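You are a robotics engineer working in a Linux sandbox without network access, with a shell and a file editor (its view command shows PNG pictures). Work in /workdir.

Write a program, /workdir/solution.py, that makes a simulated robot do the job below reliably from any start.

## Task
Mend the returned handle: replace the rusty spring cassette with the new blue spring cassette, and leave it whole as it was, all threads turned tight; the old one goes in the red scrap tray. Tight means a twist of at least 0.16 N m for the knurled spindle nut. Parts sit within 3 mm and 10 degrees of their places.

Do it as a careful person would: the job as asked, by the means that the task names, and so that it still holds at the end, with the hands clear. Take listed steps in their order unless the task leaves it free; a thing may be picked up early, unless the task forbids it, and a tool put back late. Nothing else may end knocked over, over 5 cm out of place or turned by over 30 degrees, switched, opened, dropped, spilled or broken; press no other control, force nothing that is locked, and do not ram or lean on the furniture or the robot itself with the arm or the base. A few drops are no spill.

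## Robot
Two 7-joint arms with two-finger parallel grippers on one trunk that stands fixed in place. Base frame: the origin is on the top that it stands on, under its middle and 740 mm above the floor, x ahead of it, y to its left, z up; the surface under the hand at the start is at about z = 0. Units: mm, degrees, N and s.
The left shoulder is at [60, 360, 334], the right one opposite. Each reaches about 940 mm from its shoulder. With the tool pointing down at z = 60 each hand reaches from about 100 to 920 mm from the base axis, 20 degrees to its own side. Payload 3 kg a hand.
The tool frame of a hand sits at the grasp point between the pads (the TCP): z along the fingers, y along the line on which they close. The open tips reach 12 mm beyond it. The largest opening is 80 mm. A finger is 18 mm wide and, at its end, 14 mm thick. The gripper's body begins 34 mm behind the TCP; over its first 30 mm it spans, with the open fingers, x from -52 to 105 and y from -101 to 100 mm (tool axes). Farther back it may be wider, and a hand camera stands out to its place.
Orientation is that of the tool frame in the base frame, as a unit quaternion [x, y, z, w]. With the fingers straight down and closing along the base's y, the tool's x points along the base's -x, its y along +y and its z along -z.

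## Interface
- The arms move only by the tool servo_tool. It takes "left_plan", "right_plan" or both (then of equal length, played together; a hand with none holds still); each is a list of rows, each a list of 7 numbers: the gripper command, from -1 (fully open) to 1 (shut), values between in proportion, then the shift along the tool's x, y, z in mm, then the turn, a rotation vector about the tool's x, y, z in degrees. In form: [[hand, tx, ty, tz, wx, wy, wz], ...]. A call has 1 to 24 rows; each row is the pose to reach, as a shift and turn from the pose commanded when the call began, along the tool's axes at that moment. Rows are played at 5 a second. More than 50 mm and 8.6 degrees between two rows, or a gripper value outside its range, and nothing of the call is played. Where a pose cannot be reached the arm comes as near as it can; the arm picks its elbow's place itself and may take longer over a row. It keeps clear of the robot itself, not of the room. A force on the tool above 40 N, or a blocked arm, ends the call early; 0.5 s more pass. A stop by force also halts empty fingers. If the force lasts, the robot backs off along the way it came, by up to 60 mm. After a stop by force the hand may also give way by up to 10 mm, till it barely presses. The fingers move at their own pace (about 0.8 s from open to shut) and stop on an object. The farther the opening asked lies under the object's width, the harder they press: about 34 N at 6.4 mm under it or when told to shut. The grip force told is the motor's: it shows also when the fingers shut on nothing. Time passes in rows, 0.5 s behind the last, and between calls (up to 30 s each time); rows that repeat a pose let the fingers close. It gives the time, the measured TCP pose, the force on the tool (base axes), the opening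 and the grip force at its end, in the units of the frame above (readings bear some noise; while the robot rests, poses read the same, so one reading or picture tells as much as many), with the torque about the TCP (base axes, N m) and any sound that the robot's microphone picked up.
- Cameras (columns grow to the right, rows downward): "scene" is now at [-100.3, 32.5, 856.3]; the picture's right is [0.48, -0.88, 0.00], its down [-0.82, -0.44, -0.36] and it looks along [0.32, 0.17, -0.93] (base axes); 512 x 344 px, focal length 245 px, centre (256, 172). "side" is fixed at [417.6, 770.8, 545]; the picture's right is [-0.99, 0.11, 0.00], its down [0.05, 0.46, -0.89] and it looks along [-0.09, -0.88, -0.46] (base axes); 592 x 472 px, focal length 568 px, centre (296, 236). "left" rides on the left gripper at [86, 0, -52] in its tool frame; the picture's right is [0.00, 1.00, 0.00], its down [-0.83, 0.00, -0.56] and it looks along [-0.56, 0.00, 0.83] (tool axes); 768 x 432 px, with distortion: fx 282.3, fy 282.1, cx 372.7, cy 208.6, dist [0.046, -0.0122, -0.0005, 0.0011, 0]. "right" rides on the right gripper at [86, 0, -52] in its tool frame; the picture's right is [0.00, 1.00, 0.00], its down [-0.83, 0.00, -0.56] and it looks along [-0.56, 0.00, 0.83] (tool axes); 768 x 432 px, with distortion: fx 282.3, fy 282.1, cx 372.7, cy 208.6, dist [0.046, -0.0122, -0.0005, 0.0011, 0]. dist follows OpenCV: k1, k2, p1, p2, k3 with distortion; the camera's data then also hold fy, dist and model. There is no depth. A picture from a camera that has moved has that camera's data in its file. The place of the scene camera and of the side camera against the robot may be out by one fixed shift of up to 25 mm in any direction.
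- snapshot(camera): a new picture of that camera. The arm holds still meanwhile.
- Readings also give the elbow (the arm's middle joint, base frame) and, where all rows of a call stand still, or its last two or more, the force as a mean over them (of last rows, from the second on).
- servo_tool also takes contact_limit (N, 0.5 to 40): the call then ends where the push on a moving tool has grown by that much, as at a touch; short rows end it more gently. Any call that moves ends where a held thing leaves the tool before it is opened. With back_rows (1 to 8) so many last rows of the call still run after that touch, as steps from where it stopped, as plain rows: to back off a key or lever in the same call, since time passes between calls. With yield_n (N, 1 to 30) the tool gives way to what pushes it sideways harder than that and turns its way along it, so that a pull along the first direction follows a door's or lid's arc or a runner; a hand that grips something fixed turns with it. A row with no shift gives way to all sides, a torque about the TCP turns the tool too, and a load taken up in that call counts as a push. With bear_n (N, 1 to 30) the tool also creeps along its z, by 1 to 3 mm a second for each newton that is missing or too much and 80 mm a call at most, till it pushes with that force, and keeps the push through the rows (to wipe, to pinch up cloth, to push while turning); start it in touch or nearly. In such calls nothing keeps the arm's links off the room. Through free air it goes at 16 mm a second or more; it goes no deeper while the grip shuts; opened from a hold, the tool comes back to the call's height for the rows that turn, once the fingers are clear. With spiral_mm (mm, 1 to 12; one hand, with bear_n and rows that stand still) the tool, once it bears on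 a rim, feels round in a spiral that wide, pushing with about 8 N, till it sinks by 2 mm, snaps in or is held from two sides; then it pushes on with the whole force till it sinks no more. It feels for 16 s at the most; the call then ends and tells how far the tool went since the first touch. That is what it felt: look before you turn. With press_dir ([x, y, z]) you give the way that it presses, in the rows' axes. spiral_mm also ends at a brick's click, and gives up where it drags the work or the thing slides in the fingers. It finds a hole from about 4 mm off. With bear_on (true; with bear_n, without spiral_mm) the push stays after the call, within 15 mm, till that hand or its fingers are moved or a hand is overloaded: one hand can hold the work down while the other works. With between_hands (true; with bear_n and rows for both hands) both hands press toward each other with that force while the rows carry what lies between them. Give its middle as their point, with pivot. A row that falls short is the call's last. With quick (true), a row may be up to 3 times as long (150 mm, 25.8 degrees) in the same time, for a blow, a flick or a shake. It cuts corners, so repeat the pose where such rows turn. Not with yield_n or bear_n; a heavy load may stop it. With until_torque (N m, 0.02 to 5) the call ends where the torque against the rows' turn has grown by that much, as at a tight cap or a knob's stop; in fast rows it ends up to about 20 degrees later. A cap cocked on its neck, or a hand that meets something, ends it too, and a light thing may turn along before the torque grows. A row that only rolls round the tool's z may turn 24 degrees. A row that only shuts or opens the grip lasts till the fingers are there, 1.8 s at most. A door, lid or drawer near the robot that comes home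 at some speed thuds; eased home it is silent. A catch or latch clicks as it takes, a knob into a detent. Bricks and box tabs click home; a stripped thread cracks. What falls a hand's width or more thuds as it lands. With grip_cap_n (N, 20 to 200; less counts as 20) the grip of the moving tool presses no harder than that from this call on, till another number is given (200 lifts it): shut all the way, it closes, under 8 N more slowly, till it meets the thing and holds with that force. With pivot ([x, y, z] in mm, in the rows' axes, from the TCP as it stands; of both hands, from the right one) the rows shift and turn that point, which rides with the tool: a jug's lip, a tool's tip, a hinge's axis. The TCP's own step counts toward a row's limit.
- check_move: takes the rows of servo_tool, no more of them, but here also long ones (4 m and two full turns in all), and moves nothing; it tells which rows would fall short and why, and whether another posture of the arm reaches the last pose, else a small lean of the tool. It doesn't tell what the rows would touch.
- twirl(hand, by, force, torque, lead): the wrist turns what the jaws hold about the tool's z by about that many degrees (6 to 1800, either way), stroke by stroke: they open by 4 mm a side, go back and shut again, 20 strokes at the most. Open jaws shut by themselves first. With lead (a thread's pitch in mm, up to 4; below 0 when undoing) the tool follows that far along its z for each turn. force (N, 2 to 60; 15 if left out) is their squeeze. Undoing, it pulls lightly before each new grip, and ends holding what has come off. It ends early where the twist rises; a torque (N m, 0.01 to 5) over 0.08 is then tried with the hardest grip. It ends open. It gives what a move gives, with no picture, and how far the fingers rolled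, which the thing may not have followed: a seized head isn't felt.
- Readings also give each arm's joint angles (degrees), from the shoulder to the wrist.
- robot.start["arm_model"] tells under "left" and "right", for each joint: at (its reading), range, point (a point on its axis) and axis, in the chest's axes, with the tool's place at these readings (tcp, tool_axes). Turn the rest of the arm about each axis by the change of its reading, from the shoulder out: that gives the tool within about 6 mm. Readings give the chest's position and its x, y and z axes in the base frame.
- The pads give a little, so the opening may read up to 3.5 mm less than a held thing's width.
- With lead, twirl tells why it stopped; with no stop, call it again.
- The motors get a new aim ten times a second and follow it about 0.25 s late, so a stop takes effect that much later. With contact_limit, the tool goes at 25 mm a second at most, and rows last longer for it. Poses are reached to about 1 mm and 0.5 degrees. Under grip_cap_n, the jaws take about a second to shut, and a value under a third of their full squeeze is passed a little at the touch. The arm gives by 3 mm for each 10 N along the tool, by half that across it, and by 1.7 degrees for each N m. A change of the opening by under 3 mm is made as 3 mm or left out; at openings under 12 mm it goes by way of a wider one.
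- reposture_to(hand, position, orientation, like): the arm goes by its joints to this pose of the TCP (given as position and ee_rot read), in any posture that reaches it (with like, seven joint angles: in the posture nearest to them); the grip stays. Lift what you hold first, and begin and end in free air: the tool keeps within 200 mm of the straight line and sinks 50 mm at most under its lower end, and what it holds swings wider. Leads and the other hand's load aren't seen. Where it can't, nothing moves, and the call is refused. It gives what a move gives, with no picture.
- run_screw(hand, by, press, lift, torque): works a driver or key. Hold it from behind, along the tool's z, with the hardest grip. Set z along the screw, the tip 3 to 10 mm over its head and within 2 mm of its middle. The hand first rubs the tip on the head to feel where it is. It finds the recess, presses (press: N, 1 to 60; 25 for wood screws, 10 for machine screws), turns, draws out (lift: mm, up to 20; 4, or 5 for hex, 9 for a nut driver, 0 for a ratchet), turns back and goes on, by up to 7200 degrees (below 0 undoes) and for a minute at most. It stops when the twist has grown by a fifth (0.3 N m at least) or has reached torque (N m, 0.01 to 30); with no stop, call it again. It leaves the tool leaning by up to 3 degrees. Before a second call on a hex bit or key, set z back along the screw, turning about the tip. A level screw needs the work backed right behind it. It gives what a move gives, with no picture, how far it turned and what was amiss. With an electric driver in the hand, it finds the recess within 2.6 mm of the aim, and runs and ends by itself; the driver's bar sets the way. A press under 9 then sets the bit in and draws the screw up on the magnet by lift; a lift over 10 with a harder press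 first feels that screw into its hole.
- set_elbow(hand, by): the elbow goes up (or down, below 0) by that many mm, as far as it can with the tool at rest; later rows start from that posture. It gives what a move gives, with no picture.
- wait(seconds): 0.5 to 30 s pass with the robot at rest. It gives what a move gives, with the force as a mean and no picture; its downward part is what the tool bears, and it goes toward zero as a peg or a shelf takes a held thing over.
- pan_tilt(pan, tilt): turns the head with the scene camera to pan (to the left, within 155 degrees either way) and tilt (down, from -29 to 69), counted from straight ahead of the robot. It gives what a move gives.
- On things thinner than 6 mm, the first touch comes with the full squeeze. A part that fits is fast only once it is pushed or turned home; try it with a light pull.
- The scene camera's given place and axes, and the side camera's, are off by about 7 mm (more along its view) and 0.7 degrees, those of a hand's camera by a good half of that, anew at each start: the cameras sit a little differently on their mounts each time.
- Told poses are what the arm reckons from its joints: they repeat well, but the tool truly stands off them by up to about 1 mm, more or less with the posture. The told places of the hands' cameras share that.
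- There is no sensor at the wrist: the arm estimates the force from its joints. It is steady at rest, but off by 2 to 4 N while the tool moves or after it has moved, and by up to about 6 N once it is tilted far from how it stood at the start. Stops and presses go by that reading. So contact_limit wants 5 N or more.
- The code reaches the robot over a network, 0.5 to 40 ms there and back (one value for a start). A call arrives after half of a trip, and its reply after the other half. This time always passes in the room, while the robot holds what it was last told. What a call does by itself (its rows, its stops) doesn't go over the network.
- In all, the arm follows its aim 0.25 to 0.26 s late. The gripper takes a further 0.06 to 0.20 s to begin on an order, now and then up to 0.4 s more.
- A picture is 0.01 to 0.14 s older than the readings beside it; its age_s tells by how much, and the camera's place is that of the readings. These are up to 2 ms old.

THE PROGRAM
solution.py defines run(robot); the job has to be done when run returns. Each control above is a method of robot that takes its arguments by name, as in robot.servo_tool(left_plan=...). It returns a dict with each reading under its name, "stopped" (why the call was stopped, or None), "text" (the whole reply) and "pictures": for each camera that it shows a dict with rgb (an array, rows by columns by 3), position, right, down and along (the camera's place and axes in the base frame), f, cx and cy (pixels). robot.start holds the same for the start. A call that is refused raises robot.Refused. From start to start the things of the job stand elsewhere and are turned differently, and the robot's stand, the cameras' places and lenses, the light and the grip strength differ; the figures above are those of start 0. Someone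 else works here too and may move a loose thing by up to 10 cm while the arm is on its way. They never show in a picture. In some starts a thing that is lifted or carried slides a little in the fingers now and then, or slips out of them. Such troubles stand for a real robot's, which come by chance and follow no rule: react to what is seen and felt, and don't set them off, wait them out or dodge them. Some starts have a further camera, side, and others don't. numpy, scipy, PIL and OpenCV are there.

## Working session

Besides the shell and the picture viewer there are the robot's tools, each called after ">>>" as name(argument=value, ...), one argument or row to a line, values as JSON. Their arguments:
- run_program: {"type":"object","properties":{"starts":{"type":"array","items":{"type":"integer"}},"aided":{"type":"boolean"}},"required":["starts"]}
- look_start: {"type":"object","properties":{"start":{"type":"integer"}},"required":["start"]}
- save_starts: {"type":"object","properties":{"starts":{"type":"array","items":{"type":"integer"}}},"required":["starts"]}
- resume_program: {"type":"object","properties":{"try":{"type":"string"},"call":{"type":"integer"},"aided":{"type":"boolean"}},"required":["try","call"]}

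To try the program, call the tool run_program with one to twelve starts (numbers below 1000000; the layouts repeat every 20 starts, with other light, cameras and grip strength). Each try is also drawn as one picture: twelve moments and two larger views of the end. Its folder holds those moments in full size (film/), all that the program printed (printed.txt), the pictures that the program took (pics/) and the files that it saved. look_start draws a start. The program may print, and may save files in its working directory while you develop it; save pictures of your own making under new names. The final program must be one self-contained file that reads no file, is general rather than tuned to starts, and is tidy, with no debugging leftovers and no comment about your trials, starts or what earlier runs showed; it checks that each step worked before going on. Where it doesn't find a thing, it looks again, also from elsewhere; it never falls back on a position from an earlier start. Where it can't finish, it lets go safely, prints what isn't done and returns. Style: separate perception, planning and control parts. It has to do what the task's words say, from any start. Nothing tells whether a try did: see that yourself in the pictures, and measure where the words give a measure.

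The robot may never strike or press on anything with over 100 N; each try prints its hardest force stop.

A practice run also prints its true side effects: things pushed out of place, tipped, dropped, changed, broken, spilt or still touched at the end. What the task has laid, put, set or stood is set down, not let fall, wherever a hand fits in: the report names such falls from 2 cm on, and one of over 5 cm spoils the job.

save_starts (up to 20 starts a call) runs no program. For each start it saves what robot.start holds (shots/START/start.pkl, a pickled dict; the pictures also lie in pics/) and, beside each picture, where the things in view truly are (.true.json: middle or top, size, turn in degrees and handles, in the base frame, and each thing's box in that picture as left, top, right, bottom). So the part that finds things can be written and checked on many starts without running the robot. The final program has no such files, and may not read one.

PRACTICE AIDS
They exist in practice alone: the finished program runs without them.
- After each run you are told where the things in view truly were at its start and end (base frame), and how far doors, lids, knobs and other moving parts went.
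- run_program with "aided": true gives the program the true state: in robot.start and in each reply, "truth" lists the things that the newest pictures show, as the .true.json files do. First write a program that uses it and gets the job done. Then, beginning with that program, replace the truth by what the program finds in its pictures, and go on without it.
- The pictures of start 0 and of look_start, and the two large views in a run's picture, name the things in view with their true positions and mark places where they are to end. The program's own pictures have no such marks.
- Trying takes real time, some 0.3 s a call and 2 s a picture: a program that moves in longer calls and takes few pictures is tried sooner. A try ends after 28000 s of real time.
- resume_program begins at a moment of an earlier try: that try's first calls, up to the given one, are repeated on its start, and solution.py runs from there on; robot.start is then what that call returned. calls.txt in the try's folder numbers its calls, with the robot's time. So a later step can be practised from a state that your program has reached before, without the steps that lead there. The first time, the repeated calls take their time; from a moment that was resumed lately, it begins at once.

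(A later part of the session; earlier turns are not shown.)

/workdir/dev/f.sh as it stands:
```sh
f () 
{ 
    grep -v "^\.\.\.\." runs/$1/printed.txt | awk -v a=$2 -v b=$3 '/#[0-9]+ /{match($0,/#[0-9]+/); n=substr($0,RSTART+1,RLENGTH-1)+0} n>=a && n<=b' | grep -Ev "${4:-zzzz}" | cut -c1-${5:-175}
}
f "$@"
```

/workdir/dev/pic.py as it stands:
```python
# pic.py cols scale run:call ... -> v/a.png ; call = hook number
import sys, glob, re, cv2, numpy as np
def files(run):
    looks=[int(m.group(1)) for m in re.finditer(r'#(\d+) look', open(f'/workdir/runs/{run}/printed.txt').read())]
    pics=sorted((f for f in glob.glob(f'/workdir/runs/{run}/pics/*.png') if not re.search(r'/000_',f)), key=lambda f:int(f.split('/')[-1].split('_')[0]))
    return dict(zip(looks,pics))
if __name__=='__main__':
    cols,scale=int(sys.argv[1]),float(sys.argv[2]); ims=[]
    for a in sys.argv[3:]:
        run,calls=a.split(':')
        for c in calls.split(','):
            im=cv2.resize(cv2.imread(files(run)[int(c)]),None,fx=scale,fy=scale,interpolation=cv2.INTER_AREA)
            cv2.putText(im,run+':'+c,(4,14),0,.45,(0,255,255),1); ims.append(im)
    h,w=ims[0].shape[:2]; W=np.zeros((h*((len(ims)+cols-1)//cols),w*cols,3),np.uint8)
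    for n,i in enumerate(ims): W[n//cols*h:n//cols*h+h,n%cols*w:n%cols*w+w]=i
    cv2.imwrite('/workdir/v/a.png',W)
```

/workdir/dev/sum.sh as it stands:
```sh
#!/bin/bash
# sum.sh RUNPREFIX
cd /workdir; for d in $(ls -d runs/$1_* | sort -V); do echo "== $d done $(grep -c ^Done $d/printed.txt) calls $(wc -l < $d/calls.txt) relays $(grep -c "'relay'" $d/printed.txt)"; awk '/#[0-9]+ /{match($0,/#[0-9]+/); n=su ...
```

>>> run_program(
  starts=[40,45,46,49,50,52,54,55,56,57,58,76],
  aided=true,
)

```text
start 40: the program ran to its end; ended at 968 s after 373 calls; force stops 0; side effects: none; picture: runs/035_start40/film.png
truly, at the start (base frame, mm): blue spring cassette middle [23.0, -157.0, 7.0], turned 40.0 degrees; dust cup middle [200.0, -70.0, 100.0], turned -90.0 degrees; red scrap tray top [190.0, 210.0, 4.0], turned -90.0 degrees; foam block middle [770.0, 290.0, 130.0]; handle leaflet middle [484.0, -49.0, 133.0], turned -87.0 degrees; foam block middle [870.0, 290.0, 130.0]; returns carton middle [520.0, 360.0, 65.0], turned -88.0 degrees; open lock box middle [900.0, -30.0, 155.0], turned 90.0 degrees; test bin middle [520.0, -550.0, 38.0], turned -93.0 degrees; foam block middle [970.0, 290.0, 130.0]
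truly, at the end (base frame, mm): blue spring cassette middle [200.0, -73.0, 87.0], turned -90.0 degrees; dust cup middle [200.0, -70.0, 100.0], turned -135.0 degrees; rusty spring cassette middle [200.0, 212.0, 11.0], turned 1.0 degrees; red scrap tray top [190.0, 210.0, 4.0], turned -90.0 degrees
..................................................................................................................................................................................................................................................................................................................................................................................................................................................................................................................................................................................................................................................................................................................................................................................................................................................................................................................................................................................................................................................................................................................................................................................................................................................................................................................................................................................................................................................................................................................................................................................................................................................................................................................................................................................................................................................................................................................................................................................................................................................................................................................................................................................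.................................................................................................................................................................................................................................................................................................................................................................................................................

start 45: the program ran to its end; ended at 718 s after 216 calls; force stops 0; side effects: none; picture: runs/035_start45/film.png
truly, at the start (base frame, mm): blue spring cassette middle [192.0, -250.0, 7.0], turned -164.0 degrees; dust cup middle [250.0, 80.0, 100.0], turned -90.0 degrees; red scrap tray top [240.0, 360.0, 4.0], turned -90.0 degrees; returns carton middle [570.0, 510.0, 65.0], turned -88.0 degrees; handle leaflet middle [460.0, 124.0, 133.0], turned -90.0 degrees; foam block middle [820.0, 440.0, 130.0]
truly, at the end (base frame, mm): blue spring cassette middle [250.0, 77.0, 87.0], turned -90.0 degrees; stop cam middle [250.0, 85.0, 98.0], turned -90.0 degrees; dust cup middle [250.0, 80.0, 100.0], turned -90.0 degrees; rusty spring cassette middle [247.0, 358.0, 11.0], turned 2.0 degrees; red scrap tray top [240.0, 360.0, 4.0], turned -90.0 degrees; returns carton middle [570.0, 510.0, 65.0], turned -88.0 degrees
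................................................................................................................................................................................................................................................................................................................................................................................................................................................................................................................................................................................................................................................................................................................................................................................................................................................................................................................................................................................................................................................................................................................................................................................................................................................................................................................................................................................................................................................................................................................................................................................................................................................................................................................................................................................................................................................................................................................................................................................................................................................................................................................................................................................................................................................................................................................................................................................................................................................................................................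...................................................................................................

start 46: the program ran to its end; ended at 529 s after 218 calls; force stops 1, the hardest at 58 N; side effects: none; picture: runs/035_start46/film.png
truly, at the start (base frame, mm): blue spring cassette middle [212.0, 18.0, 7.0], turned -126.0 degrees; dust cup middle [300.0, -20.0, 100.0], turned -90.0 degrees; red scrap tray top [290.0, 260.0, 4.0], turned -90.0 degrees; returns carton middle [620.0, 410.0, 65.0], turned -88.0 degrees; red scrap tray middle [290.0, 260.0, 13.0], turned -90.0 degrees; handle leaflet middle [503.0, 8.0, 133.0], turned -81.0 degrees; foam block middle [870.0, 340.0, 130.0]; test bin middle [620.0, -500.0, 38.0], turned -93.0 degrees
truly, at the end (base frame, mm): blue spring cassette middle [216.0, -17.0, 7.0], turned -139.0 degrees; stop cam middle [300.0, -74.0, 85.0], turned -90.0 degrees; knurled spindle nut middle [301.0, 35.0, 86.0], turned 160.0 degrees; dust cup middle [140.0, -160.0, 20.0], turned -30.0 degrees; rusty spring cassette middle [305.0, 261.0, 11.0], turned -2.0 degrees; red scrap tray top [290.0, 260.0, 4.0], turned -90.0 degrees
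................................................................................................................................................................................................................................................................................................................................................................................................................................................................................................................................................................................................................................................................................................................................................................................................................................................................................................................................................................................................................................................................................................................................................................................................................................................................................................................................................................................................................................................................................................................................................................................................................................................................................................................................................................................................................................................................................................................................................................................................................................................................................................................................................................................................................................................................................................................................................................................................................................................................................................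...................................................................................................

start 49: the program ran to its end; ended at 614 s after 167 calls; force stops 0; side effects: none; picture: runs/035_start49/film.png
truly, at the start (base frame, mm): blue spring cassette middle [162.0, -210.0, 7.0], turned 79.0 degrees; dust cup middle [300.0, -20.0, 100.0], turned -90.0 degrees; red scrap tray top [290.0, 260.0, 4.0], turned -90.0 degrees; handle leaflet middle [568.0, -97.0, 133.0], turned -101.0 degrees; returns carton middle [620.0, 410.0, 65.0], turned -88.0 degrees; foam block middle [870.0, 340.0, 130.0]; test bin middle [620.0, -500.0, 38.0], turned -93.0 degrees; foam block middle [970.0, 340.0, 130.0]
truly, at the end (base frame, mm): blue spring cassette middle [300.0, -23.0, 87.0], turned -89.0 degrees; dust cup middle [300.0, -20.0, 100.0], turned -60.0 degrees; rusty spring cassette middle [307.0, 261.0, 11.0], turned 2.0 degrees; red scrap tray top [290.0, 260.0, 4.0], turned -90.0 degrees
......................................................................................................................................................................................................................................................................................................................................................................................................................................................................................................................................................................................................................................................................................................................................................................................................................................................................................................................................................................................................................................................................................................................................................................................................................................................................................................................................................................................................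.............................................................................................................................................................................................................................................................................................................................................................................................................................................................................................................................................................................................................................................................................................................................................................................................................................................................................................................................................................................................................................................................................................................................................................................................

start 50: the program ran to its end; ended at 690 s after 191 calls; force stops 0; side effects: none; picture: runs/035_start50/film.png
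truly, at the start (base frame, mm): blue spring cassette middle [334.0, -247.0, 7.0], turned 85.0 degrees; dust cup middle [200.0, -20.0, 100.0], turned -90.0 degrees; red scrap tray top [190.0, 260.0, 4.0], turned -90.0 degrees; handle leaflet middle [511.0, -78.0, 133.0], turned -90.0 degrees; test bin middle [520.0, -500.0, 38.0], turned -93.0 degrees; foam block middle [770.0, 340.0, 130.0]; returns carton middle [520.0, 410.0, 65.0], turned -88.0 degrees; foam block middle [870.0, 340.0, 130.0]
truly, at the end (base frame, mm): blue spring cassette middle [200.0, -23.0, 87.0], turned -90.0 degrees; dust cup middle [200.0, -20.0, 100.0], turned -30.0 degrees; rusty spring cassette middle [200.0, 263.0, 11.0], turned -149.0 degrees; red scrap tray top [190.0, 260.0, 4.0], turned -90.0 degrees
.....................................................................................................................................................................................................................................................................................................................................................................................................................................................................................................................................................................................................................................................................................................................................................................................................................................................................................................................................................................................................................................................................................................................................................................................................................................................................................................................................................................................................................................................................................................................................................................................................................................................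..............................................................................................................................................................................................................................................................................................................................................................................................................................................................................................................................................................................................................................................................................................................................................................................................................................................................................................................................................

start 52: the program ran to its end; ended at 623 s after 165 calls; force stops 0; side effects: none; picture: runs/035_start52/film.png
truly, at the start (base frame, mm): blue spring cassette middle [396.0, 30.0, 7.0], turned 148.0 degrees; dust cup middle [300.0, -20.0, 100.0], turned -90.0 degrees; red scrap tray top [290.0, 260.0, 4.0], turned -90.0 degrees; returns carton middle [620.0, 410.0, 65.0], turned -88.0 degrees; handle leaflet middle [576.0, -1.0, 133.0], turned -80.0 degrees; red scrap tray middle [290.0, 260.0, 13.0], turned -90.0 degrees; foam block middle [870.0, 340.0, 130.0]; test bin middle [620.0, -500.0, 38.0], turned -93.0 degrees
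truly, at the end (base frame, mm): blue spring cassette middle [300.0, -23.0, 87.0], turned -91.0 degrees; dust cup middle [300.0, -20.0, 100.0], turned -60.0 degrees; rusty spring cassette middle [308.0, 257.0, 11.0], turned 3.0 degrees; red scrap tray top [290.0, 260.0, 4.0], turned -90.0 degrees; test bin middle [620.0, -500.0, 38.0], turned -93.0 degrees
......................................................................................................................................................................................................................................................................................................................................................................................................................................................................................................................................................................................................................................................................................................................................................................................................................................................................................................................................................................................................................................................................................................................................................................................................................................................................................................................................................................................................................................................................................................................................................................................................................................................................................................................................................................................................................................................................................................................................................................................................................................................................................................................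.............................................................................................................................................................................................................................................................................................................................................................................................................................................................................

start 54: the program ran to its end; ended at 195 s after 125 calls; force stops 0; side effects: none; picture: runs/035_start54/film.png
truly, at the start (base frame, mm): blue spring cassette middle [250.0, -181.0, 7.0], turned -146.0 degrees; dust cup middle [250.0, 30.0, 100.0], turned -90.0 degrees; red scrap tray top [240.0, 310.0, 4.0], turned -90.0 degrees; returns carton middle [570.0, 460.0, 65.0], turned -88.0 degrees; handle leaflet middle [553.0, -47.0, 133.0], turned -93.0 degrees; foam block middle [820.0, 390.0, 130.0]; foam block middle [920.0, 390.0, 130.0]
truly, at the end (base frame, mm): blue spring cassette middle [250.0, -181.0, 7.0], turned -146.0 degrees; knurled spindle nut middle [250.0, 30.0, 108.0], turned -90.0 degrees; dust cup middle [381.0, 241.0, 20.0], turned -117.0 degrees; rusty spring cassette middle [250.0, 27.0, 87.0], turned -90.0 degrees; red scrap tray top [240.0, 310.0, 4.0], turned -90.0 degrees
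................................................................................................................................................................................................................................................................................................................................................................................................................................................................................................................................................................................................................................................................................................................................................................................................................................................................................................................................................................................................................................................................................................................................................................................................................................................................................................................................................................................................................................................................................................................................................................................................................................................................................................................................................................................................................................................................................................................................................................................................................................................................................................................................................................................................................................................................................................................................................................................................................................................................................................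...................................................................................................

start 55: the program ran to its end; ended at 804 s after 293 calls; force stops 0; side effects: none; picture: runs/035_start55/film.png
truly, at the start (base frame, mm): blue spring cassette middle [37.0, -111.0, 7.0], turned -15.0 degrees; dust cup middle [250.0, 30.0, 100.0], turned -90.0 degrees; red scrap tray top [240.0, 310.0, 4.0], turned -90.0 degrees; handle leaflet middle [457.0, -33.0, 133.0], turned -101.0 degrees; returns carton middle [570.0, 460.0, 65.0], turned -88.0 degrees; red scrap tray middle [240.0, 310.0, 13.0], turned -90.0 degrees; foam block middle [820.0, 390.0, 130.0]; test bin middle [570.0, -450.0, 38.0], turned -93.0 degrees
truly, at the end (base frame, mm): blue spring cassette middle [250.0, 28.0, 87.0], turned -89.0 degrees; dust cup middle [250.0, 30.0, 100.0], turned 137.0 degrees; rusty spring cassette middle [246.0, 308.0, 11.0], turned -38.0 degrees; red scrap tray top [240.0, 310.0, 4.0], turned -90.0 degrees; returns carton middle [570.0, 460.0, 65.0], turned -88.0 degrees
............................................................................................................................................................................................................................................................................................................................................................................................................................................................................................................................................................................................................................................................................................................................................................................................................................................................................................................................................................................................................................................................................................................................................................................................................................................................................................................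.......................................................................................................................................................................................................................................................................................................................................................................................................................................................................................................................................................................................................................................................................................................................................................................................................................................................................................................................................................................................................................................................................................................................................................................................................................................................................................

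start 56: the program ran to its end; ended at 710 s after 213 calls; force stops 0; side effects: none; picture: runs/035_start56/film.png
truly, at the start (base frame, mm): blue spring cassette middle [348.0, -197.0, 7.0], turned 110.0 degrees; dust cup middle [300.0, 80.0, 100.0], turned -90.0 degrees; red scrap tray top [290.0, 360.0, 4.0], turned -90.0 degrees; returns carton middle [620.0, 510.0, 65.0], turned -88.0 degrees; handle leaflet middle [494.0, 98.0, 133.0], turned -82.0 degrees; foam block middle [870.0, 440.0, 130.0]; red scrap tray middle [290.0, 360.0, 13.0], turned -90.0 degrees; test bin middle [620.0, -400.0, 38.0], turned -93.0 degrees
truly, at the end (base frame, mm): blue spring cassette middle [300.0, 78.0, 87.0], turned -89.0 degrees; dust cup middle [300.0, 80.0, 100.0], turned -135.0 degrees; rusty spring cassette middle [287.0, 362.0, 11.0], turned 28.0 degrees; red scrap tray top [290.0, 360.0, 4.0], turned -90.0 degrees; returns carton middle [620.0, 510.0, 65.0], turned -88.0 degrees
..................................................................................................................................................................................................................................................................................................................................................................................................................................................................................................................................................................................................................................................................................................................................................................................................................................................................................................................................................................................................................................................................................................................................................................................................................................................................................................................................................................................................................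.................................................................................................................................................................................................................................................................................................................................................................................................................................................................................................................................................................................................................................................................................................................................................................................................................................................................................................................................................................................................................................................................................................................................................................................

start 57: the program ran to its end; ended at 701 s after 212 calls; force stops 0; side effects: none; picture: runs/035_start57/film.png
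truly, at the start (base frame, mm): blue spring cassette middle [115.0, 28.0, 7.0], turned 88.0 degrees; dust cup middle [250.0, -20.0, 100.0], turned -90.0 degrees; red scrap tray top [240.0, 260.0, 4.0], turned -90.0 degrees; returns carton middle [570.0, 410.0, 65.0], turned -88.0 degrees; handle leaflet middle [499.0, -11.0, 133.0], turned -90.0 degrees; foam block middle [820.0, 340.0, 130.0]; red scrap tray middle [240.0, 260.0, 13.0], turned -90.0 degrees; open lock box middle [950.0, 20.0, 155.0], turned 90.0 degrees
truly, at the end (base frame, mm): blue spring cassette middle [250.0, -23.0, 87.0], turned -90.0 degrees; dust cup middle [250.0, -20.0, 100.0], turned -75.0 degrees; rusty spring cassette middle [257.0, 259.0, 11.0], turned 0.0 degrees; red scrap tray top [240.0, 260.0, 4.0], turned -90.0 degrees; test bin middle [570.0, -500.0, 38.0], turned -93.0 degrees
.................................................................................................................................................................................................................................................................................................................................................................................................................................................................................................................................................................................................................................................................................................................................................................................................................................................................................................................................................................................................................................................................................................................................................................................................................................................................................................................................................................................................................................................................................................................................................................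..................................................................................................................................................................................................................................................................................................................................................................................................................................................................................................................................................................................................................................................................................................................................................................................................................................................................................................................................................................................................................................

start 58: the program ran to its end; ended at 716 s after 211 calls; force stops 0; side effects: none; picture: runs/035_start58/film.png
truly, at the start (base frame, mm): blue spring cassette middle [359.0, -122.0, 7.0], turned -111.0 degrees; dust cup middle [250.0, -170.0, 100.0], turned -90.0 degrees; red scrap tray top [240.0, 110.0, 4.0], turned -90.0 degrees; handle leaflet middle [531.0, -184.0, 133.0], turned -96.0 degrees; test bin middle [570.0, -650.0, 38.0], turned -93.0 degrees; foam block middle [820.0, 190.0, 130.0]; returns carton middle [570.0, 260.0, 65.0], turned -88.0 degrees; open lock box middle [950.0, -130.0, 155.0], turned 90.0 degrees
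truly, at the end (base frame, mm): blue spring cassette middle [250.0, -172.0, 87.0], turned -90.0 degrees; dust cup middle [250.0, -170.0, 100.0], turned 0.0 degrees; rusty spring cassette middle [254.0, 109.0, 11.0], turned 3.0 degrees; red scrap tray top [240.0, 110.0, 4.0], turned -90.0 degrees; test bin middle [570.0, -650.0, 38.0], turned -93.0 degrees
......................................................................................................................................................................................................................................................................................................................................................................................................................................................................................................................................................................................................................................................................................................................................................................................................................................................................................................................................................................................................................................................................................................................................................................................................................................................................................................................................................................................................................................................................................................................................................................................................................................................................................................................................................................................................................................................................................................................................................................................................................................................................................................................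.............................................................................................................................................................................................................................................................................................................................................................................................................................................................................

start 76: the program ran to its end; ended at 652 s after 187 calls; force stops 0; side effects: none; picture: runs/035_start76/film.png
truly, at the start (base frame, mm): blue spring cassette middle [348.0, -196.0, 7.0], turned 110.0 degrees; dust cup middle [300.0, 80.0, 100.0], turned -90.0 degrees; red scrap tray top [290.0, 360.0, 4.0], turned -90.0 degrees; handle leaflet middle [494.0, 98.0, 133.0], turned -82.0 degrees; returns carton middle [620.0, 510.0, 65.0], turned -88.0 degrees; red scrap tray middle [290.0, 360.0, 13.0], turned -90.0 degrees; foam block middle [870.0, 440.0, 130.0]
truly, at the end (base frame, mm): blue spring cassette middle [300.0, 78.0, 87.0], turned -92.0 degrees; dust cup middle [300.0, 80.0, 100.0], turned -72.0 degrees; rusty spring cassette middle [291.0, 365.0, 11.0], turned 2.0 degrees; red scrap tray top [290.0, 360.0, 4.0], turned -90.0 degrees; returns carton middle [620.0, 510.0, 65.0], turned -88.0 degrees
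................................................................................................................................................................................................................................................................................................................................................................................................................................................................................................................................................................................................................................................................................................................................................................................................................................................................................................................................................................................................................................................................................................................................................................................................................................................................................................................................................................................................................................................................................................................................................................................................................................................................................................................................................................................................................................................................................................................................................................................................................................................................................................................................................................................................................................................................................................................................................................................................................................................................................................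...................................................................................................
```

```bash
cd /workdir; dev/sum.sh 035 7
```

```text
== runs/035_start40 done 9 calls 372 relays 4
   #130 The rusty: the tray has been moved.
   #165    #165 look right {'rust': ([328.0, 171.0, 329.0], 1.0, 34)}
   #185    REFUSED reposture_to left [ 37. -30. 388.] [ 93. -30.   0. 140.   0.  70.   2.] it found no way there; nothing moved
   #191 The blue: the hand fell short of its place.
   #337 The dust cup: it has slipped out of the fingers.
== runs/035_start45 done 9 calls 215 relays 2
   #84    REFUSED reposture_to right [155. 239. 290.] [ 67.  15.  17. 105. -11.  65. -98.] it found no way there; nothing moved
   #88 The blue: the hand fell short of its place.
== runs/035_start46 done 5 calls 218 relays 1
   #81    #81 look left {'rust': ([329.0, 170.0, 327.0], 1.0, 4)}
   #81 The rusty: the tray has been moved.
   #130 The blue: the jaws did not close on it.
   #212 Stopped: the blue is not to be seen. Not done: fit the blue cassette; fit the stop cam; fit the nut and turn it tight; press on the dust cup.
== runs/035_start49 done 9 calls 167 relays 0
== runs/035_start50 done 9 calls 191 relays 1
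== runs/035_start52 done 9 calls 165 relays 1
== runs/035_start54 done 1 calls 125 relays 0
   #32 The dust cup: something is in the way.
   #37 The dust cup: something is in the way.
   #44 The dust cup: something is in the way.
   #49 The dust cup: something is in the way.
   #54 The dust cup: something is in the way.
   #62 The dust cup: something is in the way.
   #67 The dust cup: something is in the way.
== runs/035_start55 done 9 calls 293 relays 4
   #118 The blue: it has slipped out of the fingers.
   #197 The spindle nut: it has slipped out of the fingers.
== runs/035_start56 done 9 calls 213 relays 1
   #77 The rusty: the tray has been moved.
== runs/035_start57 done 9 calls 212 relays 1
   #87 The rusty: it does not stay in its place.
== runs/035_start58 done 9 calls 211 relays 2
   #96 The blue: the hand was stopped on its way.
== runs/035_start76 done 9 calls 187 relays 1
```

```bash
cd /workdir; dev/f.sh 035_start46 88 218 "look|UNCH" 190 | head -70
```

```text
   #88 324s l servo1  (336.6 -258.8 83.6 y30.0 t30.0) f[-1,-2,0] op57.3/0  
   #89 325s l repos  (336.7 -258.7 199.2 y30.2 t33.8) q[50,32,11,96,34,58,69] f[0,-2,1] op57.3/0  dq 1
   #91 326s l repos  (263.5 -289.7 200.3 y15.0 t9.9) q[66,31,5,94,9,56,81] f[1,0,0] op57.3/0  dq 3
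  spindle rusty spr (299.8 -19.9 80.0 y1.6 t0.0) dz 0.0 share 0.05 TRUE [302.0, -279.0, 7.0] y31.0 t0
  spindle rusty spr (299.8 -19.9 80.0 y86.2 t0.0) dz 0.0 share 0.11 TRUE [302.0, -279.0, 7.0] y31.0 t0
  fallen rusty spr 2 0.77 (301 -279 7) t0 b0 | 0.77 (301 -279 7) t0 b0 | 0.77 (301 -279 7) t0 b0 TRUE [302.0, -279.0, 7.0] y31.0 t0
   #93 330s l repos  (341.3 -267.9 115.8 y14.7 t34.1) q[50,46,11,84,28,64,58] f[-1,-2,2] op57.3/0  dq 2
   #95 331s l repos  (284.3 -278.6 122.2 y0.0 t5.0) q[68,38,2,95,5,49,66] f[1,0,0] op57.3/0  dq 1
   #97 334s l repos  (304.6 -263.2 122.0 y-105.1 t5.0) q[68,38,2,95,-5,52,-33] f[0,-1,0] op57.3/0  dq 3
  INSPECT rusty spr 3 0.82 (301 -279 7) t0 b0 | 0.82 (301 -279 7) t0 b0 TRUE [302.0, -279.0, 7.0] y31.0 t0
  find rusty spr 3 (301.1 -278.8 0.0 y31.7 t0.0) share 0.82 TRUE [302.0, -279.0, 7.0] y31.0 t0
  find rusty spr 3 (299.4 -278.6 0.0 y30.2 t0.0) share 0.55 TRUE [302.0, -279.0, 7.0] y31.0 t0
  find rusty spr 3 (300.5 -280.3 0.0 y32.2 t0.0) share 0.56 TRUE [302.0, -279.0, 7.0] y31.0 t0
  leg rusty spr ('left', '(304.9 -276.5 18.8 y31.7 t30.0)', 'aside 0', 'direct', 'cost 4.4') 4.8s
   #99 342s r repos  (409.3 -786.4 390.4 y-50.2 t10.1) q[20,-10,-70,115,0,65,0] f[0,2,-1] op80.1/0  dq 1
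   #100 343s l repos  (304.4 -263.0 150.2 y-105.1 t5.0) q[67,35,2,95,-5,55,-33] f[0,-1,-1] op57.3/0  dq 0
   #101 346s l repos  (336.8 -257.1 150.4 y31.6 t29.9) q[49,36,13,98,30,50,71] f[-1,-1,0] op57.3/0  dq 0
   #102 347s l repos  (337.1 -257.3 83.7 y31.4 t29.9) q[49,43,13,96,30,45,68] f[-1,-1,1] op57.3/0  dq 0
  find rusty spr 12 (301.0 -279.0 0.0 y31.9 t0.0) share 0.62 TRUE [302.0, -279.0, 7.0] y31.0 t0
   #104 348s l servo1  (337.0 -257.2 83.8 y31.4 t29.9) f[-1,-1,1] op57.3/0  
   #105 349s l servo2  (322.2 -266.0 53.2 y31.9 t30.0) f[0,-1,1] op57.3/0  
   #106 351s l servo8 contac=10 (304.3 -276.4 19.2 y31.9 t30.0) f[0,-1,2] op57.3/0  
   #107 352s l servo3 grip_c=40 (304.4 -276.3 19.3 y31.9 t30.0) f[0,-1,2] op36.3/32  
   #108 353s l servo2  (324.1 -264.5 57.7 y32.0 t30.1) f[0,-2,0] op36.3/32  
   #109 355s l repos  (325.2 -263.9 150.0 y32.0 t30.1) q[49,36,14,98,30,49,72] f[-1,-1,0] op36.3/32  dq 0
   #110 356s l repos  (402.7 15.4 158.5 y15.0 t22.9) q[33,12,7,129,20,55,41] f[0,-2,0] op36.3/32  dq 0
   #111 358s l repos  (307.2 261.0 150.3 y-0.3 t30.0) q[16,-11,1,160,10,60,10] f[0,-4,-1] op36.3/32  dq 0
   #112 359s l repos  (307.3 260.7 68.2 y-0.3 t30.0) q[16,5,2,160,12,44,7] f[-1,-2,2] op36.3/32  dq 0
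  find_tray (291.1 259.5 0.0 y-0.1 t0.0)
   #114 360s l repos  (307.5 260.7 68.5 y-0.3 t30.0) q[16,5,2,160,12,44,7] f[0,-2,2] op36.3/32  dq 0
   #115 364s l servo16 contac=6 (307.8 260.8 23.1 y-0.3 t30.0) f[-1,-1,2] op36.3/32 row16 TOUCH 
   #116 365s l servo1  (307.8 260.8 23.1 y-0.3 t30.0) f[-2,-2,1] op57.3/0  
   #117 367s l servo4  (345.2 260.9 88.6 y-0.3 t29.9) f[-2,-2,0] op57.3/0  
  find rusty spr 12 (303.2 262.0 4.0 y-1.9 t0.0) share 0.88 TRUE [305.0, 261.0, 11.0] y-2.0 t0
  find_tray (291.4 259.9 0.0 y-0.1 t0.0)
Done: put the rusty cassette in the scrap tray
  leg blue spri ('left', '(216.9 -1.9 18.8 y-170.7 t30.0)', 'aside 18', 'relay', 'cost 13.2') 4.7s
   #119 373s r repos  (413.0 -786.2 355.7 y-50.2 t9.9) q[39,-10,-89,115,0,65,0] f[2,2,-1] op80.1/0  dq 1
   #120 374s l repos  (344.8 260.7 149.6 y-0.3 t29.9) q[15,-5,0,154,9,61,9] f[-1,-1,0] op57.3/0  dq 0
   #121 376s l repos  (314.3 136.7 144.4 y-83.0 t24.6) q[52,-5,-5,154,-21,51,-20] f[2,0,1] op57.3/0  dq 5
   #122 378s l repos  (179.3 -8.2 149.5 y-170.7 t30.0) q[94,-4,-15,155,-52,41,-47] f[3,1,0] op57.3/0  dq 4
   #123 379s l repos  (179.5 -7.8 83.4 y-170.7 t30.1) q[93,9,-15,153,-61,32,-36] f[2,2,-1] op57.3/0  dq 5
  find blue spri 12 (214.4 20.5 0.0 y-127.7 t0.0) share 1.00 TRUE [212.0, 18.0, 7.0] y-126.0 t0
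   #125 380s l servo1  (175.0 -2.5 83.5 y-172.6 t30.0) f[2,0,-1] op57.3/0  
  find blue spri 12 (214.5 20.5 0.0 y-127.0 t0.0) share 1.00 TRUE [212.0, 18.0, 7.0] y-126.0 t0
   #127 381s l servo1  (175.1 -2.6 83.5 y-172.6 t30.0) f[2,0,-1] op80.1/0  
   #128 382s l servo2  (193.2 -0.5 53.3 y-172.0 t30.1) f[2,1,0] op80.1/0  
   #129 384s l servo9 contac=10 (212.4 2.2 18.5 y-172.0 t30.1) f[2,1,0] op80.1/0  
   #130 385s l servo3 grip_c=40 (214.1 -10.2 18.7 y-172.3 t29.7) f[2,0,-1] op52.8/0 stops so far: 1, the hardest at 58 N | row1 the force on the tool passed its limit at 58 N (the readings a
The blue spring cassette: the jaws did not close on it. Trying again.
   #131 386s l servo1  (214.1 -10.3 18.7 y-172.3 t29.7) f[2,0,-1] op57.9/0 stops so far: 1, the hardest at 58 N 
   #132 387s l servo3  (177.7 -14.3 83.6 y-172.4 t29.7) f[3,0,-1] op57.9/0 stops so far: 1, the hardest at 58 N 
   #133 388s l repos  (173.5 9.9 198.8 y-165.2 t34.1) q[94,-13,-10,156,-46,54,-47] f[2,0,-2] op57.9/0 stops so far: 1, the hardest at 58 N dq 4
   #135 390s l repos  (247.7 39.4 200.2 y-150.1 t10.0) q[64,-17,-1,159,-16,40,-75] f[1,0,0] op57.9/0 stops so far: 1, the hardest at 58 N dq 1
  spindle blue spri (299.8 -19.9 80.0 y14.8 t0.0) dz 0.0 share 0.04 TRUE [216.0, -17.0, 7.0] y-139.0 t0
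  spindle blue spri (299.8 -19.9 110.0 y-55.2 t0.0) dz 30.0 share 0.15 TRUE [216.0, -17.0, 7.0] y-139.0 t0
  fallen blue spri 2 0.52 (212 -13 20) t70 b-175 | 0.32 (216 -3 19) t90 b105 | 0.31 (218 -3 19) t90 b-74 TRUE [216.0, -17.0, 7.0] y-139.0 t0
   #137 394s l repos  (118.9 -41.1 189.2 y-104.9 t34.0) q[80,7,6,131,-11,75,-12] f[2,-1,0] op57.9/0 stops so far: 1, the hardest at 58 N dq 8
  fallen blue spri 1 0.61 (210 -16 19) t50 b32 | 0.28 (-77 -28 19) t90 b93 | 0.26 (-68 -28 19) t90 b97 TRUE [216.0, -17.0, 7.0] y-139.0 t0
   #139 396s l repos  (199.6 -56.2 127.8 y-105.1 t34.0) q[79,18,-2,127,-16,67,-18] f[1,-1,1] op57.9/0 stops so far: 1, the hardest at 58 N dq 2
   #141 398s l repos  (210.7 0.2 134.8 y-89.9 t4.8) q[72,-2,-4,155,-4,31,-19] f[0,-1,0] op57.9/0 stops so far: 1, the hardest at 58 N dq 3
   #143 401s l repos  (194.4 -20.1 135.5 y14.8 t5.1) q[68,-1,2,155,11,27,75] f[0,0,-1] op57.9/0 stops so far: 1, the hardest at 58 N dq 0
  INSPECT blue spri 3 0.30 (209 -13 19) t90 b157 | 0.30 (209 -13 19) t90 b156 TRUE [216.0, -17.0, 7.0] y-139.0 t0
   #145 404s l repos  (301.8 37.1 152.1 y17.2 t18.4) q[57,1,-8,146,18,48,51] f[-1,0,1] op57.9/0 stops so far: 1, the hardest at 58 N dq 11
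   #146 406s l repos  (380.5 111.1 189.8 y14.9 t33.9) q[24,3,4,137,24,68,29] f[-2,-3,0] op57.9/0 stops so far: 1, the hardest at 58 N dq 1
  fallen blue spri 1 0.56 (214 -8 19) t90 b145 | 0.51 (222 -2 20) t72 b-73 | 0.32 (273 34 99) t90 b107 TRUE [216.0, -17.0, 7.0] y-139.0 t0
   #148 408s l repos  (381.2 111.1 260.4 y15.0 t33.6) q[24,-4,4,134,23,78,32] f[-1,-2,-1] op57.9/0 stops so far: 1, the hardest at 58 N dq 0
   #149 410s l repos  (512.3 298.1 306.5 y23.6 t23.0) q[29,-6,-27,127,15,74,21] f[0,-2,1] op57.9/0 stops so far: 1, the hardest at 58 N dq 1
   #150 411s l repos  (528.8 545.0 343.0 y36.2 t15.3) q[31,-8,-56,121,8,69,10] f[1,-1,0] op57.9/0 stops so far: 1, the hardest at 58 N dq 3
   #151 413s l repos  (413.1 786.2 355.2 y49.7 t10.1) q[40,-10,-90,115,0,65,0] f[0,0,-1] op57.9/0 stops so far: 1, the hardest at 58 N dq 0
```

```bash
cd /workdir; dev/f.sh 035_start54 21 46 "zzz" 170 | head -40; grep -m3 "find_" runs/035_start54/printed.txt
```

```text
   #21 look right 
  spindle dust cup (249.6 28.8 80.0 y0.1 t0.0) dz 0.0 share 0.69 TRUE [250.0, 30.0, 100.0] y-90.0 t0
   #22 32s r servo1  (249.8 29.5 183.3 y60.0 t0.2) f[0,0,-2] op76.1/0  
   #23 33s r servo2  (249.4 28.7 147.7 y60.0 t0.2) f[0,1,0] op76.1/0  
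   #24 35s r servo8 contac=10 (250.2 29.0 108.0 y60.1 t0.2) f[0,1,-1] op76.1/0  
   #25 37s r servo3 grip_c=40 (250.1 29.1 108.0 y60.1 t0.2) f[0,1,0] op55.2/38  
   #26 40s r servo11  (250.0 29.1 123.9 y60.1 t0.2) f[0,1,-1] op54.7/34 heard: pop 
   #27 41s r servo5  (249.6 28.8 153.1 y60.1 t0.2) f[0,1,-1] op54.7/35  
   #28 43s r repos  (99.3 160.4 149.6 y119.9 t0.1) q[83,12,2,133,-1,35,-33] f[0,-1,-2] op54.2/33  dq 3
   #29 44s r repos  (99.7 160.4 73.1 y119.9 t0.2) q[88,23,-2,132,2,25,-36] f[1,1,-1] op54.0/32  dq 2
   #30 47s r servo16 contac=6 (99.5 160.5 48.5 y119.9 t0.2) f[0,0,0] op54.0/32 row10 TOUCH 
   #31 48s r servo8 contac=6 (99.5 160.5 48.4 y119.9 t0.2) f[0,0,-1] op54.0/32 row2 TOUCH 
   #32 49s r servo8 contac=6 (99.5 160.5 48.4 y119.9 t0.2) f[0,0,-1] op54.0/32 row2 TOUCH 
The dust cup: something is in the way. Trying again.
   #33 50s r servo2  (99.3 159.8 93.3 y119.9 t0.3) f[1,0,-2] op54.0/32  
   #34 52s r repos  (100.0 160.7 73.4 y119.7 t0.1) q[53,27,30,131,-28,28,-14] f[-1,0,-1] op54.0/32  dq 0
   #35 54s r servo16 contac=6 (99.7 160.5 48.1 y119.7 t0.2) f[0,0,0] op54.0/32 row10 TOUCH 
   #36 55s r servo8 contac=6 (99.7 160.5 48.1 y119.7 t0.2) f[0,1,-1] op54.0/32 row2 TOUCH 
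   #37 56s r servo8 contac=6 (99.7 160.5 48.0 y119.7 t0.1) f[0,1,-1] op54.0/32 row2 TOUCH 
The dust cup: something is in the way. Trying again.
   #38 57s r servo2  (99.6 159.9 92.7 y119.7 t0.1) f[0,1,-1] op54.0/32  
   #39 58s r repos  (100.0 159.4 150.5 y119.7 t0.1) q[46,16,38,133,-17,36,-22] f[1,0,-2] op54.0/32  dq 0
   #40 61s r repos  (380.3 200.0 150.4 y0.0 t0.3) q[59,29,1,106,0,45,60] f[0,1,-2] op54.0/32  dq 1
   #41 62s r repos  (380.8 200.0 73.0 y-0.0 t0.2) q[59,38,1,105,-1,37,61] f[-1,0,0] op54.0/32  dq 1
   #42 64s r servo16 contac=6 (380.6 199.8 48.3 y0.0 t0.1) f[-1,1,1] op54.0/32 row10 TOUCH 
   #43 66s r servo8 contac=6 (380.6 199.9 48.2 y0.0 t0.1) f[-1,1,1] op54.0/32 row3 TOUCH 
   #44 66s r servo8 contac=6 (380.6 199.9 48.1 y0.0 t0.1) f[-1,1,1] op54.0/32 row3 TOUCH 
The dust cup: something is in the way. Trying again.
   #45 67s r servo2  (380.3 199.5 93.7 y0.0 t0.1) f[1,0,-2] op54.0/32  
   #46 69s r repos  (380.3 240.5 72.8 y30.0 t0.2) q[62,43,0,96,0,42,32] f[-1,0,-1] op54.0/32  dq 0
  find_handle (246.3 27.8 0.0 y-0.3 t0.0)
  find_tray (236.9 304.0 0.0 y0.0 t0.0)
  find_leaflet (452.3 -45.3 0.0 y-2.3 t0.0)
```

```bash
cd /workdir; dev/f.sh 035_start57 74 92 "zzz" 150 | head -30; echo; dev/f.sh 035_start58 88 99 "zzz" 170; echo; dev/f.sh 035_start45 82 90 zzz 170;  echo; dev/f.sh 035_start40 182 194 zzz 170
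```

```text
   #74 302s l servo1  (249.9 -80.5 169.3 y-89.4 t0.3) f[0,-1,0] op46.6/0  
   #75 look left 
  find stop cam 12 (249.8 -79.0 80.0 y90.5 t0.0) share 0.81 TRUE [250.0, -74.0, 85.0] y-91.0 t0
Done: take off the stop cam
  leg rusty spr ('left', '(249.7 -24.6 98.8 y-89.8 t30.0)', 'aside 0', 'direct', 'cost 7.6') 8.1s
   #76 312s l repos  (250.0 -61.8 163.9 y-90.0 t30.1) q[67,16,2,122,-11,71,-14] f[-1,-1,1] op46.6/0  dq 4
   #77 look left 
  spindle rusty spr (249.7 -20.1 80.0 y-93.0 t0.0) dz 0.0 share 0.84 TRUE [250.0, -23.0, 87.0] y-90.0 t0
   #78 313s l servo1  (247.6 -62.5 164.0 y-92.9 t30.0) f[-1,0,-1] op46.6/0  
   #79 look left 
  spindle rusty spr (249.7 -20.1 80.0 y-88.6 t0.0) dz 0.0 share 0.88 TRUE [250.0, -23.0, 87.0] y-90.0 t0
   #80 314s l servo1  (250.8 -61.8 163.7 y-88.8 t30.1) f[-2,-2,0] op46.6/0  
   #81 look left 
  spindle rusty spr (249.7 -20.1 80.0 y-93.1 t0.0) dz 0.0 share 0.80 TRUE [250.0, -23.0, 87.0] y-90.0 t0
   #82 315s l servo1  (247.7 -62.3 163.7 y-93.3 t30.1) f[-1,0,0] op46.6/0  
   #83 look left 
  spindle rusty spr (249.7 -20.1 80.0 y-88.9 t0.0) dz 0.0 share 0.87 TRUE [250.0, -23.0, 87.0] y-90.0 t0
   #84 316s l servo1  (251.2 -62.0 163.7 y-88.8 t30.1) f[0,-1,-1] op46.6/0  
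   #85 look left 
  spindle rusty spr (249.7 -20.1 80.0 y-93.1 t0.0) dz 0.0 share 0.87 TRUE [250.0, -23.0, 87.0] y-90.0 t0
   #86 317s l servo1  (247.7 -62.8 164.0 y-93.3 t30.1) f[-1,0,0] op46.6/0  
   #87 look left 
  spindle rusty spr (249.7 -20.1 80.0 y-88.7 t0.0) dz 0.0 share 0.88 TRUE [250.0, -23.0, 87.0] y-90.0 t0
The rusty spring cassette: it does not stay in its place. Trying again.
   #88 318s l servo1  (247.3 -61.8 163.5 y-93.3 t30.1) f[-1,-1,0] op57.5/0  
   #89 319s l repos  (238.6 -60.4 279.1 y-105.0 t33.9) q[73,5,1,118,-17,86,-25] f[0,0,0] op57.5/0  dq 4
   #90 look left 
   #91 321s l repos  (269.0 13.7 279.7 y-120.1 t10.1) q[64,-18,-2,145,-11,58,-52] f[1,-1,1] op57.5/0  dq 1
   #92 look left 
  spindle rusty spr (249.7 -20.1 80.0 y-92.1 t0.0) dz 0.0 share 0.90 TRUE [250.0, -23.0, 87.0] y-90.0 t0

   #88 326s l servo16 contac=6 (254.9 108.7 22.0 y0.7 t19.9) f[0,0,1] op36.5/40 row16 TOUCH 
   #89 328s l servo1  (253.9 108.6 21.8 y0.7 t19.9) f[1,-1,1] op57.6/0  
   #90 329s l servo4  (279.6 110.1 92.4 y0.8 t19.9) f[-1,-1,0] op57.6/0  
   #91 look left 
  find rusty spr 12 (252.1 109.9 4.0 y3.5 t0.0) share 0.78 TRUE [254.0, 109.0, 11.0] y3.0 t0
  find_tray (241.0 111.7 0.0 y-0.2 t0.0)
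Done: put the rusty cassette in the scrap tray
  leg blue spri ('left', '(356.2 -103.6 15.5 y-166.1 t0.0)', 'aside -16', 'relay', 'cost 10.4') 5.3s
   #92 338s l repos  (356.2 -103.5 90.2 y-166.2 t0.1) q[55,23,3,127,-2,29,-107] f[0,1,0] op57.6/0  dq 3
   #93 look left 
  find blue spri 12 (360.8 -119.0 0.0 y-111.8 t0.0) share 0.88 TRUE [359.0, -122.0, 7.0] y-111.0 t0
   #94 340s l servo1  (356.2 -103.5 90.3 y-166.2 t0.1) f[1,1,0] op79.7/0  
   #95 340s l servo2  (357.7 -104.0 55.7 y-166.7 t0.1) f[0,1,3] op79.7/0  
   #96 343s l servo9 contac=10 (357.5 -104.1 24.9 y-166.7 t0.3) f[1,-1,1] op79.7/0 row9 TOUCH 
The blue spring cassette: the hand was stopped on its way. Trying again.
   #97 344s l servo1  (357.4 -104.0 24.9 y-166.7 t0.2) f[1,0,2] op79.7/0  
   #98 345s l servo4  (357.3 -103.7 99.6 y-166.7 t0.1) f[1,0,0] op79.7/0  
   #99 347s l repos  (320.5 -129.4 199.3 y-164.9 t33.9) q[75,12,-6,126,-46,48,-62] f[2,1,-3] op79.7/0  dq 5

   #82 299s r servo1  (245.2 358.0 20.8 y179.7 t10.0) f[2,1,-2] op57.8/0  
   #83 300s r servo3  (258.5 357.0 92.1 y179.7 t10.0) f[0,1,-1] op57.8/0  
   #84 look right 
  find rusty spr 12 (243.6 358.1 4.0 y-0.1 t0.0) share 0.68 TRUE [247.0, 358.0, 11.0] y2.0 t0
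  find_tray (238.3 360.3 0.0 y-0.1 t0.0)
Done: put the rusty cassette in the scrap tray
  leg blue spri ('left', '(199.0 -251.2 15.5 y-165.1 t0.0)', 'aside 0', 'relay', 'cost 9.7') 5.1s
   REFUSED reposture_to right [155. 239. 290.] [ 67.  15.  17. 105. -11.  65. -98.] it found no way there; nothing moved
   #85 308s r servo3  (221.7 341.2 145.2 y-176.5 t5.4) f[1,-1,0] op57.8/0  
   #86 309s r servo3  (210.4 331.8 166.5 y-175.7 t4.4) f[2,1,-1] op57.8/0 right hand out of reach, approached as far as the arm can: row 2 (row 2: the arm would meet the 
   #87 310s r servo2  (210.4 331.9 166.4 y-175.7 t4.4) f[2,1,-1] op57.8/0 right hand out of reach, approached as far as the arm can: row 1 (row 1: the arm would meet the 
   #88 311s r servo2  (210.5 331.9 166.4 y-175.7 t4.4) f[2,1,-1] op57.8/0 right hand out of reach, approached as far as the arm can: row 1 (row 1: the arm would meet the 
The blue spring cassette: the hand fell short of its place. Trying again.
   #89 311s r servo1  (210.5 331.9 166.4 y-175.7 t4.4) f[2,1,-1] op57.8/0  
   #90 313s r repos  (302.9 56.0 201.6 y121.7 t23.3) q[44,11,20,123,-14,69,-48] f[-1,0,0] op57.8/0  dq 2

   #182 495s l repos  (310.5 659.2 387.9 y50.1 t0.1) q[-50,-30,0,140,0,70,0] f[0,2,0] op57.8/0  dq 0
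   #183 497s l repos  (438.4 455.3 387.5 y14.7 t0.1) q[-14,-30,0,140,0,70,1] f[1,0,-1] op57.8/0  dq 1
   #184 499s l repos  (422.7 215.0 387.7 y-20.4 t0.2) q[21,-30,0,140,0,70,1] f[2,0,-1] op57.8/0  dq 0
   #185 500s l repos  (268.7 30.2 388.1 y-55.9 t0.0) q[56,-30,1,140,1,70,1] f[2,0,-1] op57.8/0  dq 2
   REFUSED reposture_to left [ 37. -30. 388.] [ 93. -30.   0. 140.   0.  70.   2.] it found no way there; nothing moved
   #186 502s l servo3  (214.8 2.1 388.4 y-65.0 t0.2) f[1,0,0] op57.8/0  
   #187 503s l servo3  (156.6 -17.6 388.1 y-73.7 t0.2) f[1,-1,-1] op57.8/0  
   #188 504s l servo3  (96.9 -28.2 387.9 y-82.6 t0.1) f[1,-1,0] op57.8/0  
   #189 505s l servo3  (39.7 -29.3 388.1 y-90.8 t0.2) f[2,-1,-1] op57.8/0 left hand out of reach, approached as far as the arm can: row 3 (row 3: the arm would meet the r
   #190 506s l servo1  (40.1 -29.3 388.1 y-90.6 t0.1) f[2,-1,-1] op57.8/0 left hand out of reach, approached as far as the arm can: row 1 (row 1: the arm would meet the r
   #191 507s l servo1  (40.1 -29.4 388.1 y-90.6 t0.1) f[2,-1,-1] op57.8/0 left hand out of reach, approached as far as the arm can: row 1 (row 1: the arm would meet the r
The blue spring cassette: the hand fell short of its place. Trying again.
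   #192 508s l servo1  (40.1 -29.4 388.1 y-90.6 t0.1) f[2,-1,-1] op57.8/0  
   #193 510s l repos  (64.7 -152.3 199.3 y15.1 t34.1) q[68,6,13,134,48,46,61] f[3,0,0] op57.8/0  dq 3
   #194 look left 
```

```bash
cd /workdir; dev/f.sh 035_start58 100 122 "look|repos" 150; ls runs/035_start54/film; python3 dev/pic.py 2 0.8 035_start58:93,100
```

```text
  spindle blue spri (250.7 -169.7 80.0 y125.9 t0.0) dz 0.0 share 0.17 TRUE [340.0, -72.0, 7.0] y-111.0 t0
  spindle blue spri (250.7 -169.7 101.0 y-82.0 t0.0) dz 21.0 share 0.17 TRUE [340.0, -72.0, 7.0] y-111.0 t0
  fallen blue spri 2 0.92 (342 -69 10) t9 b99 | 0.22 (348 -79 7) t0 b0 | 0.21 (338 -58 7) t0 b0 TRUE [340.0, -72.0, 7.0] y-111.0 t0
  INSPECT blue spri 3 0.85 (342 -69 7) t0 b0 | 0.37 (340 -62 20) t68 b95 TRUE [340.0, -72.0, 7.0] y-111.0 t0
  find blue spri 3 (341.9 -68.8 0.0 y-111.2 t0.0) share 1.00 TRUE [340.0, -72.0, 7.0] y-111.0 t0
  find blue spri 3 (341.5 -68.9 0.0 y-110.5 t0.0) share 0.82 TRUE [340.0, -72.0, 7.0] y-111.0 t0
  find blue spri 3 (341.7 -68.9 0.0 y-109.6 t0.0) share 0.84 TRUE [340.0, -72.0, 7.0] y-111.0 t0
  leg blue spri ('left', '(344.3 -66.9 18.0 y-141.2 t20.0)', 'aside 0', 'relay', 'cost 11.8') 4.3s
  find blue spri 12 (341.5 -69.1 0.0 y-111.3 t0.0) share 0.87 TRUE [340.0, -72.0, 7.0] y-111.0 t0
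   #115 373s l servo1  (364.2 -50.8 89.0 y-141.3 t20.1) f[0,0,1] op57.6/0  
   #116 374s l servo2  (354.3 -58.9 55.3 y-141.3 t20.1) f[0,0,2] op57.6/0  
   #117 376s l servo9 contac=10 (343.9 -67.3 18.4 y-141.4 t20.1) f[1,-1,2] op57.6/0  
   #118 378s l servo3 grip_c=40 (344.0 -67.2 18.4 y-141.4 t20.1) f[1,-1,2] op36.5/40  
   #119 378s l servo2  (355.4 -57.3 61.0 y-141.3 t20.1) f[-1,-1,-1] op36.5/40  
00_0s.png
01_18s.png
02_31s.png
03_49s.png
04_67s.png
05_77s.png
06_94s.png
07_105s.png
08_126s.png
09_151s.png
10_170s.png
11_195s.png
```

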